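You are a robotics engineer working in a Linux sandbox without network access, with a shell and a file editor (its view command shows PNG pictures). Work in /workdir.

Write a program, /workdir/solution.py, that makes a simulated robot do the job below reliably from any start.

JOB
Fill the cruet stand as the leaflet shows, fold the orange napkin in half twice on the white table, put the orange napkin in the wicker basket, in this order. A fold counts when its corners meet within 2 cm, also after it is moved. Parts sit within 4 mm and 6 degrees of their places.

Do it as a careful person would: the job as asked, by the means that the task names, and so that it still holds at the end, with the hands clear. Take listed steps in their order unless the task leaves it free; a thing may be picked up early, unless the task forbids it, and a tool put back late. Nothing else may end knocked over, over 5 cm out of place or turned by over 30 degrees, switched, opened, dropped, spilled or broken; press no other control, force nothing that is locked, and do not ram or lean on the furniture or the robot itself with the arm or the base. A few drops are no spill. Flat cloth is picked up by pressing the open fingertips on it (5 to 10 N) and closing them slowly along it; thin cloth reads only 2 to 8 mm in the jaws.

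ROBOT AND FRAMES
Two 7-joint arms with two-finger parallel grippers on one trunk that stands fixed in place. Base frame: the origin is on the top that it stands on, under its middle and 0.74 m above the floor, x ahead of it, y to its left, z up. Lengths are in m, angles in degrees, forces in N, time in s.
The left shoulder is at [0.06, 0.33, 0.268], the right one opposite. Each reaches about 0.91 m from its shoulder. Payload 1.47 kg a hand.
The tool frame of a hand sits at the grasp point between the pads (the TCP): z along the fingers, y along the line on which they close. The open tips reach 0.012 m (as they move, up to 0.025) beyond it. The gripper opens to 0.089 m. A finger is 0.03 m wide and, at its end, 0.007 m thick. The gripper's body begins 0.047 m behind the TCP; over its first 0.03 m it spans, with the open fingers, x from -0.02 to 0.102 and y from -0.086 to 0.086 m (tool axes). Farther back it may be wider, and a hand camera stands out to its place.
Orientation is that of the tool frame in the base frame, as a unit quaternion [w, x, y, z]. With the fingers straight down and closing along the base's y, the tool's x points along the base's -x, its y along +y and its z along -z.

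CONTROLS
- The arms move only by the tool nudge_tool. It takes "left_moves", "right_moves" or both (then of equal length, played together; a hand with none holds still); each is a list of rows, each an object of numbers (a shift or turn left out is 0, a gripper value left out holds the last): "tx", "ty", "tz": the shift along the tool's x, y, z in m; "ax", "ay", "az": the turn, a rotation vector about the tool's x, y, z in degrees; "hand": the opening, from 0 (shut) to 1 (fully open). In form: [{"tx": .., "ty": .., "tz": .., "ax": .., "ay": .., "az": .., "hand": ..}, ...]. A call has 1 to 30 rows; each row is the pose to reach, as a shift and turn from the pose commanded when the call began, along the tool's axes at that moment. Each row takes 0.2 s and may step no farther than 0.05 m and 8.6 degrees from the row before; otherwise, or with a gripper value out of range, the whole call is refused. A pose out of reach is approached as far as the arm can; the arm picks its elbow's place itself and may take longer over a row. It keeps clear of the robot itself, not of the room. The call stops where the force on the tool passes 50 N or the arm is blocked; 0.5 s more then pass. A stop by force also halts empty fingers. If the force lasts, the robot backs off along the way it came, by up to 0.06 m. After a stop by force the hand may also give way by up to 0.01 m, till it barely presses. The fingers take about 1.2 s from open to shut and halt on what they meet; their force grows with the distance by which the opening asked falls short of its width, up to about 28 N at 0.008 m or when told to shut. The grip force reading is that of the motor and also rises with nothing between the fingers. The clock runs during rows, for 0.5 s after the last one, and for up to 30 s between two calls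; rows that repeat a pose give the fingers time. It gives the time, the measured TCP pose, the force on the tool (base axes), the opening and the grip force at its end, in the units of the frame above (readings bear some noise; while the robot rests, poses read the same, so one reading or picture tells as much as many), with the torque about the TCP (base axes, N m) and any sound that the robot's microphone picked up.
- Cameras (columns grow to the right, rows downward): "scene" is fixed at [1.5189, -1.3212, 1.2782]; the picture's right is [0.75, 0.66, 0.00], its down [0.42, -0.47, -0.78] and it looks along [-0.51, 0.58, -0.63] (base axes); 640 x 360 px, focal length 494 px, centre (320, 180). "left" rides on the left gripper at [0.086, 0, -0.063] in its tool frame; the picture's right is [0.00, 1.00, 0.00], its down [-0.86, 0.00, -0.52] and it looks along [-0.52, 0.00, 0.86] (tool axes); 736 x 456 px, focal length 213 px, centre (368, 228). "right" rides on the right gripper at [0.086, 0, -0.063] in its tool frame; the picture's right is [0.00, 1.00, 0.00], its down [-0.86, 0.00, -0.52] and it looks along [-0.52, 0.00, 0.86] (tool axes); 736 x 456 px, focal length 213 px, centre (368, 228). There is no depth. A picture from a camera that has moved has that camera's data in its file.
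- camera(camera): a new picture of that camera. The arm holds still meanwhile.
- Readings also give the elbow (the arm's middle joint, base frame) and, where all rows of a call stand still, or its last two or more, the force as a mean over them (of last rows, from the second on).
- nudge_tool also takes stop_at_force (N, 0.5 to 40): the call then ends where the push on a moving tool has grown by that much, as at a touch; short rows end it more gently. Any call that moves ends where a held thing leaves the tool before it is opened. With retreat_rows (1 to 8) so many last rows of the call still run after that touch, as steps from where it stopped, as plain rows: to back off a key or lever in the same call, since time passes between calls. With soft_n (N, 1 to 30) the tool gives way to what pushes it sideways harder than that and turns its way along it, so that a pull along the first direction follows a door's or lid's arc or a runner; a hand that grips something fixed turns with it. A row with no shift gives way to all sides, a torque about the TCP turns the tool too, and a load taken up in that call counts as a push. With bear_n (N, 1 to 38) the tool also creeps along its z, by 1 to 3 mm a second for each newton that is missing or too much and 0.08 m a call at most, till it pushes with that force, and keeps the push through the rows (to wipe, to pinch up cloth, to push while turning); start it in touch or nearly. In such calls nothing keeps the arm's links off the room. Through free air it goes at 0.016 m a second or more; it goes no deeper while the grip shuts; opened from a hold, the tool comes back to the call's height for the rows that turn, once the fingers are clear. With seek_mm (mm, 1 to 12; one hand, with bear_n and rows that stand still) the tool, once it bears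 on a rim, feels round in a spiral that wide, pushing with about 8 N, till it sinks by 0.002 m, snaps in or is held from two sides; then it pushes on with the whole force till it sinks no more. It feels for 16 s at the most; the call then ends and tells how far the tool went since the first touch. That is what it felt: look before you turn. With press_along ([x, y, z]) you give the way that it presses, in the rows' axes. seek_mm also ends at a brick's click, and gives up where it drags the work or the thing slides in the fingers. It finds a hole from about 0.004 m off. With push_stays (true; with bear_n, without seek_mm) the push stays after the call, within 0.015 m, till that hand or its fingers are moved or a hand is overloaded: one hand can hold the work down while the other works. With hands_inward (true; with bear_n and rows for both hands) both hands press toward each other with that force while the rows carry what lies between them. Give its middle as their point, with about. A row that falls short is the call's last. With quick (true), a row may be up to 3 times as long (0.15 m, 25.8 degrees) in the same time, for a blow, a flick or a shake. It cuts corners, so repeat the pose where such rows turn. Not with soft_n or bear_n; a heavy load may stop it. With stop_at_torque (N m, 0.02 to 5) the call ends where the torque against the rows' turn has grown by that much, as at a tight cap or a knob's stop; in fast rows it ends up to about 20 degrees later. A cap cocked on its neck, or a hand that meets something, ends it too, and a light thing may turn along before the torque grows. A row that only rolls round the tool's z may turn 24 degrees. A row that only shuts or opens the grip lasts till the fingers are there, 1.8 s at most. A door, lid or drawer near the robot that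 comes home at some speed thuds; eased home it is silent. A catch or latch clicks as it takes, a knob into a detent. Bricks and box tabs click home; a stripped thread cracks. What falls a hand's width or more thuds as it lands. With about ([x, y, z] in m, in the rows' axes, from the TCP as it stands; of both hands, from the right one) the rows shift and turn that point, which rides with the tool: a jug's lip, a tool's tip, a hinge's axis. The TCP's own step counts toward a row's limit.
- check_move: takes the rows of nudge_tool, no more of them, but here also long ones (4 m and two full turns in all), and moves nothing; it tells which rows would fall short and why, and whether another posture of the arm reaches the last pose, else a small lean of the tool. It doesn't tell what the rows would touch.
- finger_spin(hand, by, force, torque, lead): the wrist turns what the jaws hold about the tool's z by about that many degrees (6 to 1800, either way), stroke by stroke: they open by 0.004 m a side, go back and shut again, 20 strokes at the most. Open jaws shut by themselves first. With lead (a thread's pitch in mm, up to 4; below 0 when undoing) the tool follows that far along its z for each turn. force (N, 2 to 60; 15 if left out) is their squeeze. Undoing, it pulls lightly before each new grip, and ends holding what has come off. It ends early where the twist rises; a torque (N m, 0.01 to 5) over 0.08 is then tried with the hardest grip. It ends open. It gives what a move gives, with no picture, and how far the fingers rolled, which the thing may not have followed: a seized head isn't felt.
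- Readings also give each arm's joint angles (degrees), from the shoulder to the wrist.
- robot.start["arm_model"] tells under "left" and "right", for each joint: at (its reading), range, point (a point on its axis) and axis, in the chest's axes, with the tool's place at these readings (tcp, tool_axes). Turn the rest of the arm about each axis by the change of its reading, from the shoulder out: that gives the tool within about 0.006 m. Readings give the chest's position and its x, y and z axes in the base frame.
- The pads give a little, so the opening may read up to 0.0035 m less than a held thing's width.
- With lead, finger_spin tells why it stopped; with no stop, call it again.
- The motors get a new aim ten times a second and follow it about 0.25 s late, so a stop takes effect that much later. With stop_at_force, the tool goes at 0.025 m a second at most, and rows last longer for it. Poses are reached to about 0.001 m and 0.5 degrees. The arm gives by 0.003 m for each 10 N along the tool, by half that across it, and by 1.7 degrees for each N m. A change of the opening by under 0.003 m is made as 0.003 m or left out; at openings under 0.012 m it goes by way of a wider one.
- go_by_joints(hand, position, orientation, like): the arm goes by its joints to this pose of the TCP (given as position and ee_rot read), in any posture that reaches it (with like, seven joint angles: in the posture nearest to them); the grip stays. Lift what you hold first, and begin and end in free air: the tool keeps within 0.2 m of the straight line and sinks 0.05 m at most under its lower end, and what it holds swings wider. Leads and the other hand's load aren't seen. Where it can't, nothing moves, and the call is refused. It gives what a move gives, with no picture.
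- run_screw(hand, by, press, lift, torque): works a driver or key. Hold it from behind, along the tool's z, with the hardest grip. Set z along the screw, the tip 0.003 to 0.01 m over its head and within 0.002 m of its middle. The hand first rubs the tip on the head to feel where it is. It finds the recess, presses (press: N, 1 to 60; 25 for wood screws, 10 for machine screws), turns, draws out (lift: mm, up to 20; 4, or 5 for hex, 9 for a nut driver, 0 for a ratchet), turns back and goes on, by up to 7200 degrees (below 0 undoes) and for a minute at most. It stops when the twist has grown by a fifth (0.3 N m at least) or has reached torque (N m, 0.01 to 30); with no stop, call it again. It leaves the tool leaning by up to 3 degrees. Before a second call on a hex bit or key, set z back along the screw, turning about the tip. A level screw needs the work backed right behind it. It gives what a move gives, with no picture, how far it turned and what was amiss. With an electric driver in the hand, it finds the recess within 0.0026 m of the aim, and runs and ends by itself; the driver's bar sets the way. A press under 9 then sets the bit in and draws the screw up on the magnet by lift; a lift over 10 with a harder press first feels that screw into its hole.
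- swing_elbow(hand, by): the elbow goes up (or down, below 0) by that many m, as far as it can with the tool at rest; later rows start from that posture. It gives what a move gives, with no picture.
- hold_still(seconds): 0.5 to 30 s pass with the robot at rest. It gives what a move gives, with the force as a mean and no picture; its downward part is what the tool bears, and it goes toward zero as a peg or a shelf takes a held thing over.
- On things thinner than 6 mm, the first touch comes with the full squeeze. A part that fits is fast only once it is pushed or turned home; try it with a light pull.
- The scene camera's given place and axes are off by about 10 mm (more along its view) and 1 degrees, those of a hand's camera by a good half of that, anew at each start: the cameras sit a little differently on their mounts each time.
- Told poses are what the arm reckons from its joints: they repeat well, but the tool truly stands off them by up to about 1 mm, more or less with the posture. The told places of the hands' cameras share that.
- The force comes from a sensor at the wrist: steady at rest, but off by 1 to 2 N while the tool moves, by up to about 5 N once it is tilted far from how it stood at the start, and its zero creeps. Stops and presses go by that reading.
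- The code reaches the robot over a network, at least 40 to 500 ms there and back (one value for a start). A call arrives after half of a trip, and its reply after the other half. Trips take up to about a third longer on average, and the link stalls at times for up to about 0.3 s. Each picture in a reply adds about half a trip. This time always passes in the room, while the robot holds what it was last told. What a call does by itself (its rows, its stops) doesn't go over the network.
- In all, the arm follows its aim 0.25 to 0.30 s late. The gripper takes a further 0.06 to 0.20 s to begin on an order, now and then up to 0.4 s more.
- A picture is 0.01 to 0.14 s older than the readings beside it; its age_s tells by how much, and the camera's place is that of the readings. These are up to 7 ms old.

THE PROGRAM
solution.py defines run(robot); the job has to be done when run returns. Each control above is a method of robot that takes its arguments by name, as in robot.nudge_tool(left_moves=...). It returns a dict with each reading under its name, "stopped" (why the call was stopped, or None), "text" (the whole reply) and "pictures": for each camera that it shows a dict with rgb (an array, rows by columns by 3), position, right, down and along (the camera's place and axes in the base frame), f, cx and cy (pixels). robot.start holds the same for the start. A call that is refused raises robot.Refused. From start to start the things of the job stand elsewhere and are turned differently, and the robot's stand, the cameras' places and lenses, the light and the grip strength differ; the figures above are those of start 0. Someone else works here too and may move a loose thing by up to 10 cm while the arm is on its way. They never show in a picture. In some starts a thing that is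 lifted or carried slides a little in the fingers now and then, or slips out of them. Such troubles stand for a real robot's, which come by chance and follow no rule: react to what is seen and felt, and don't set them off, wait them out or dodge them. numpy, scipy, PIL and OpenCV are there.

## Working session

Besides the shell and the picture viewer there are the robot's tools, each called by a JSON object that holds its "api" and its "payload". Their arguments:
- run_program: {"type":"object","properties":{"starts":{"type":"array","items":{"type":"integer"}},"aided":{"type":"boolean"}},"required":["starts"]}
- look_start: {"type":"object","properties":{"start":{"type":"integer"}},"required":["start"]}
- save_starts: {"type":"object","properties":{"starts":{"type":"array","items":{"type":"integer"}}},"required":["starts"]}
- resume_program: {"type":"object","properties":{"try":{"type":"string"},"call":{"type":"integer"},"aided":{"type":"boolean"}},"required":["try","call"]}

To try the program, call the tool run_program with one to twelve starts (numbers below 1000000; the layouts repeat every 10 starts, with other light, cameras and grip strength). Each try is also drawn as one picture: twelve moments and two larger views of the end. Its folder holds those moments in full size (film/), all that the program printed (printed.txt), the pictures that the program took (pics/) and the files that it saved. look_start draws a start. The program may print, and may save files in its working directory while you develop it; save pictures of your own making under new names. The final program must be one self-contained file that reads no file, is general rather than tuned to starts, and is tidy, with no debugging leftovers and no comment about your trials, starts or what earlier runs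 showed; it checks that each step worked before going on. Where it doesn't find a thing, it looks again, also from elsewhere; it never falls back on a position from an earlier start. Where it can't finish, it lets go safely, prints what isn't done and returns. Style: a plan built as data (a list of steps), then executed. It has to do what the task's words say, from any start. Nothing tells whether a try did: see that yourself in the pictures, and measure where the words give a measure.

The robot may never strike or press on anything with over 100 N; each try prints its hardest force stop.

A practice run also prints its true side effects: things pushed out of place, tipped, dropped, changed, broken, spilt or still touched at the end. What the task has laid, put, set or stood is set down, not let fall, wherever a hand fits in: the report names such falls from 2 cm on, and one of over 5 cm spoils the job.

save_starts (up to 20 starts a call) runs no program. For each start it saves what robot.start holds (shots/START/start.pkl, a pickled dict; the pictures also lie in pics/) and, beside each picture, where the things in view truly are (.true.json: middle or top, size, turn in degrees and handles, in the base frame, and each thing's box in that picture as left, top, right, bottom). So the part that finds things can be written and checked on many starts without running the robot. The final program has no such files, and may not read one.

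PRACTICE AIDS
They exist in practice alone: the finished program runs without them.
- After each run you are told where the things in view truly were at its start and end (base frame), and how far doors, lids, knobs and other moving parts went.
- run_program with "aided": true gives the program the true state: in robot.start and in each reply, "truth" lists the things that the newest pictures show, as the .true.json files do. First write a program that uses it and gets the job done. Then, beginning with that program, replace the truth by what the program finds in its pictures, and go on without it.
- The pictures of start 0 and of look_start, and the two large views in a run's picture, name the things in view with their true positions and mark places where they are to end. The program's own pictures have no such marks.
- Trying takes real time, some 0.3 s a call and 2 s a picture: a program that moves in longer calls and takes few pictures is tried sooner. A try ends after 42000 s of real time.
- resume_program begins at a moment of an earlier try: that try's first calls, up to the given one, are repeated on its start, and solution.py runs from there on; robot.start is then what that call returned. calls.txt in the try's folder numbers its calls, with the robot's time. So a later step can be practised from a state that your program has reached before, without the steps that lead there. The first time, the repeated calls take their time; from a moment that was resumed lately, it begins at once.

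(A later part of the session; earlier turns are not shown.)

View /workdir/view/s149.png

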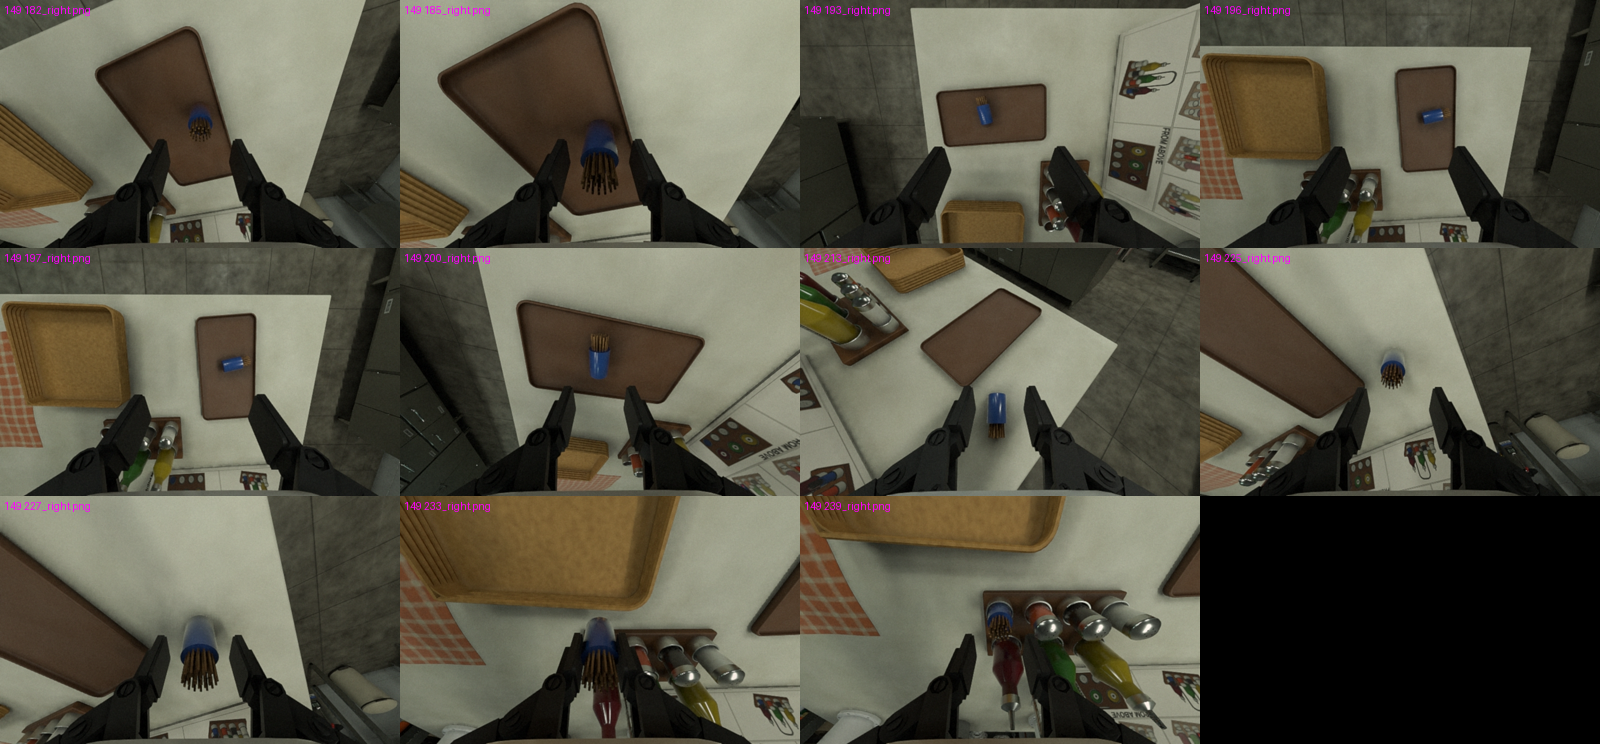

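```bash
cd /workdir; python - <<'E'
from PIL import Image, ImageDraw
import os
def sheet(items,name,cols=4):
    W,H=400,248; im=Image.new('RGB',(W*cols,H*(-(-len(items)//cols))))
    for k,f in enumerate(items):
        t=Image.open(f).convert('RGB').resize((W,H)); ImageDraw.Draw(t).text((4,4),f.split('/')[1][-3:]+' '+os.path.basename(f),fill=(255,0,255)); im.paste(t,(k%cols*W,k//cols*H))
    im.save(name)
sheet([f'runs/106_start141/pics/{n:03d}_right.png' for n in (83,85,93,96,99,101,105,107,113,120,125,127)],'view/s141.png')
im=Image.new('RGB',(1600,900))
for k,s in enumerate(range(140,149)):
    t=Image.open(f'runs/106_start{s}/film.png'); L=sorted(f for f in os.listdir(f'runs/106_start{s}/pics') if f.endswith('left.png'))
    t=Image.open(f'runs/106_start{s}/pics/{L[-1]}').convert('RGB').resize((533,300)); ImageDraw.Draw(t).text((4,4),str(s),fill=(255,0,255)); im.paste(t,(k%3*533,k//3*300))
im.save('view/end106.png')
E
sed -n '66,76p' runs/106_start141/calls.txt; sed -n '/    def _pick/,/def _bring_to_stand/p' solution.py
```

```text
66 137.8 s nudge_tool
67 137.9 s camera
68 138.9 s nudge_tool
69 140.6 s nudge_tool
70 142.2 s nudge_tool
71 143.6 s nudge_tool
72 144.9 s nudge_tool
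73 148.8 s nudge_tool
74 148.9 s camera
75 152.9 s nudge_tool
76 153.0 s camera
    def _pick(self, cruet):
        """Grasp and lift the cruet; returns the Hold, or None where it has to be approached anew."""
        arms, hand, kind = self.arms, self.hand, cruet.kind
        expected = self.feet[cruet]
        try:
            grasp = self._grasp(kind, expected)
        except Trouble:
            self.looked_in_vain.append(expected)
            return None
        arms.rise(hand, TRAVEL_HEIGHT)
        high = reaching(hand, np.r_[expected[:2], TRAVEL_HEIGHT], *side_and_lean(grasp.R))
        arms.glide({hand: high}, kind.grasp_width + 0.026)
        if arms.move(hand, shifted(grasp, UP * 0.062), stop_at_force=8):
            return None
        above = self.eyes.look(hand)
        foot, score = find_cruet([above], cruet, expected, 0.03, expected[2])
        if score < 0.8 * SURE:
            self.looked_in_vain.append(expected)
        if score < 0.8 * SURE or np.linalg.norm(foot - expected) > 0.012:
            return None
        self.feet[cruet] = foot
        grasp = self._grasp(kind, foot)
        if arms.move(hand, shifted(grasp, UP * 0.05), grasp, step=0.01, stop_at_force=5):
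            return None
        close = self.eyes.look(hand)
        if find_cruet([close], cruet, foot, 0.005, foot[2])[1] < 0.8 * SURE:
            return None
        foot = max((find_cruet([above, close], cruet, foot, 0.006, floor) for floor in {0.0, foot[2]}),
                   key=lambda found: found[1] + 2 * found[0][2])[0]
        arms.move(hand, self._grasp(kind, foot))
        arms.grip([hand], 0.0)
        grasp = arms.pose(hand)
        if abs(arms.opening(hand) - kind.grasp_width) > 0.006:
            self.looked_in_vain.append(foot)
            raise Slipped("the fingers missed")
        hold = Hold(foot + grasp.R[:, 1] * ((grasp.p - foot) @ grasp.R[:, 1]), grasp)
        arms.move(hand, hold.pose(hold.foot, CARRY_HEIGHT), step=0.01)
        self._check_hold(kind)
        return hold

    def _check_hold(self, kind):
        if self.arms.opening(self.hand) < kind.grasp_width - 0.008:
            raise Slipped("the fingers are empty")

    def _rods(self, cruet):
        """The tall things other than the cruet, as upright rods: x, y, radius and top."""
        stand = self.eyes.stand
        rods = [(x, y, 0.005, top) for x, y, top in placed(HANDLE, stand)]
        for other in self.feet:
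            if other != cruet:
                (x, y, z), kind = self._foot(other), other.kind
                rods += [(x, y, kind.radius, z + min(kind.height, 0.075)), (x, y, 0.011, z + kind.height)]
        return np.array(rods)

    def _clearance(self, cruet):
        """A function that tells how far the cruet, carried at a place, keeps from the other tall things."""
        rods = self._rods(cruet)
        return lambda place: (np.linalg.norm(rods[:, :2] - place, axis=1) - rods[:, 2]).min() - cruet.kind.radius

    def _nearer_place(self, cruet):
        """Among the places that other cruets have left, one that has room and is easier to reach."""
        clearance = self._clearance(cruet)
        return min((self.feet[other] for other in self.seated), key=lambda foot: max(
            np.linalg.norm(foot - SHOULDER[self.hand]), 0.7) - 2 * min(clearance(foot[:2]), 0.03))

    def _carry(self, cruet, hold, goal, side=None):
        via = detour(hold.foot_at(self.arms.pose(self.hand))[:2], goal[:2], self._clearance(cruet), 0.03)
        self.arms.move(self.hand, *[hold.pose(place, CARRY_HEIGHT, side) for place in (via, goal)], step=0.025)
        self._check_hold(cruet.kind)

    def _bring_to_stand(self, cruet, hold):
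```

View /workdir/view/s141.png

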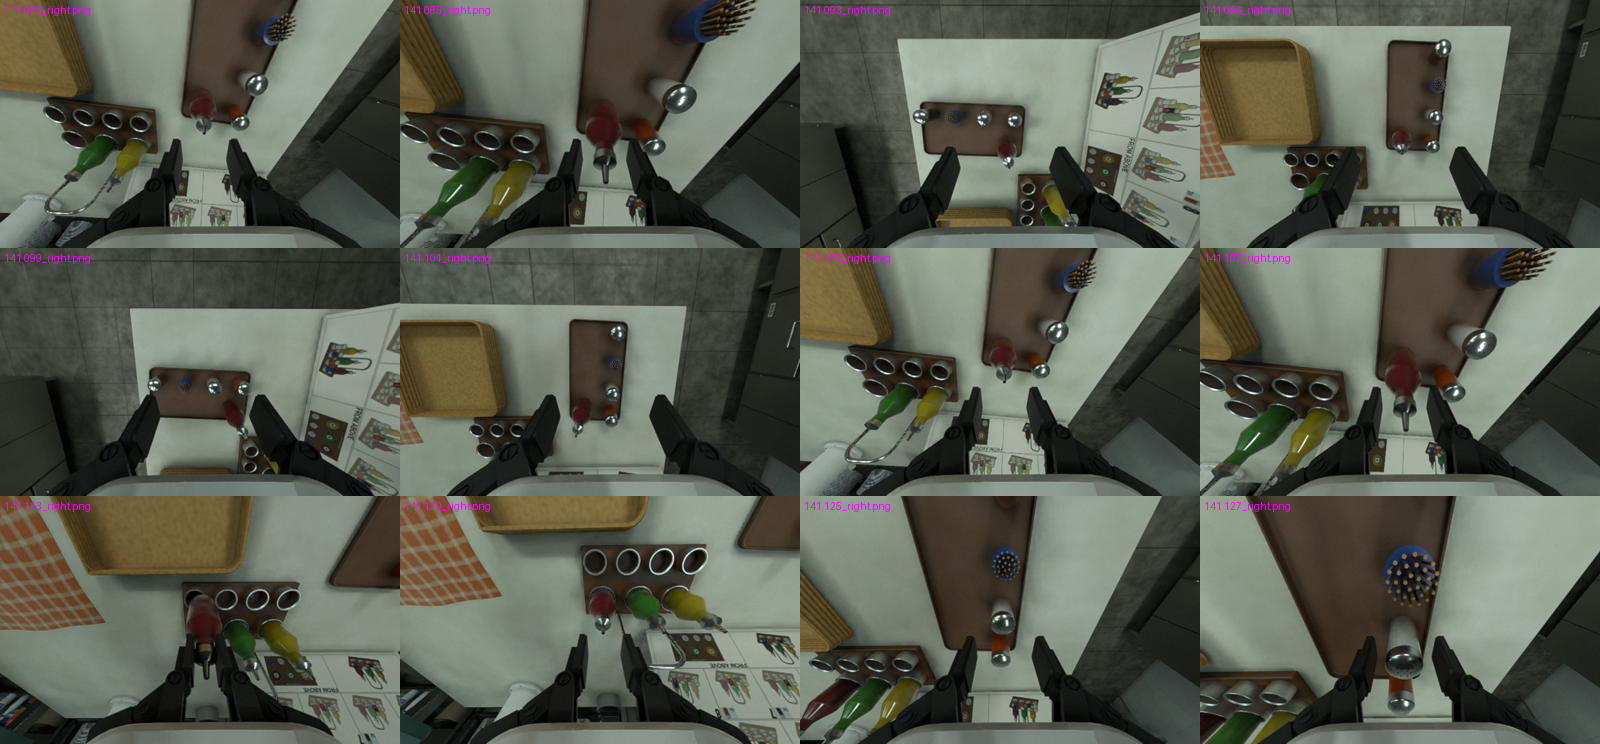

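View /workdir/view/end106.png

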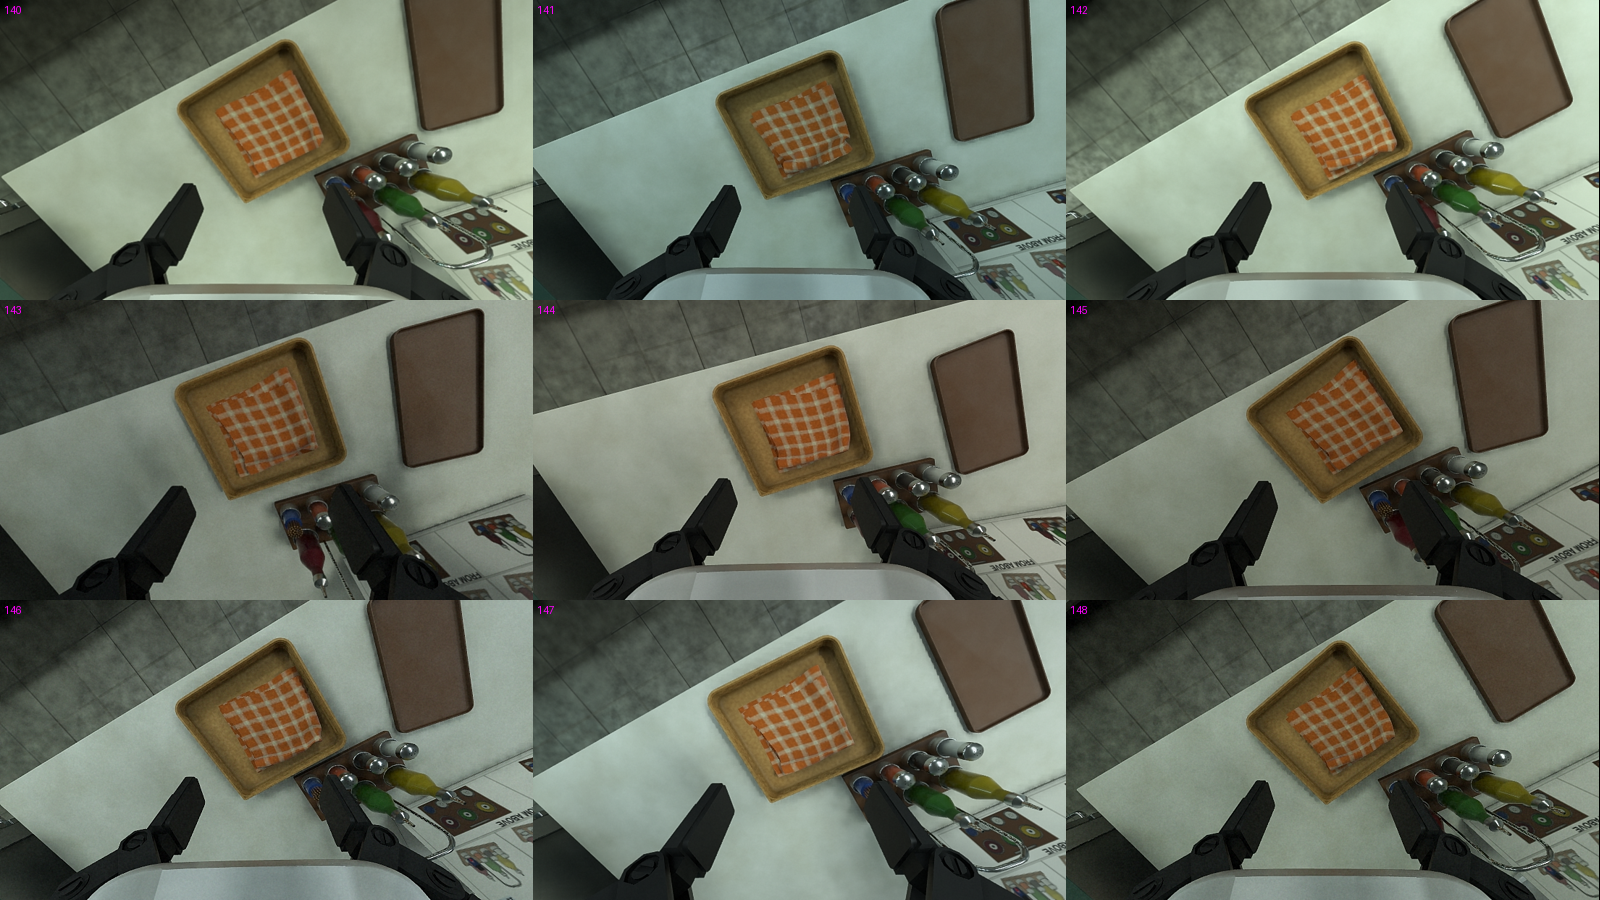

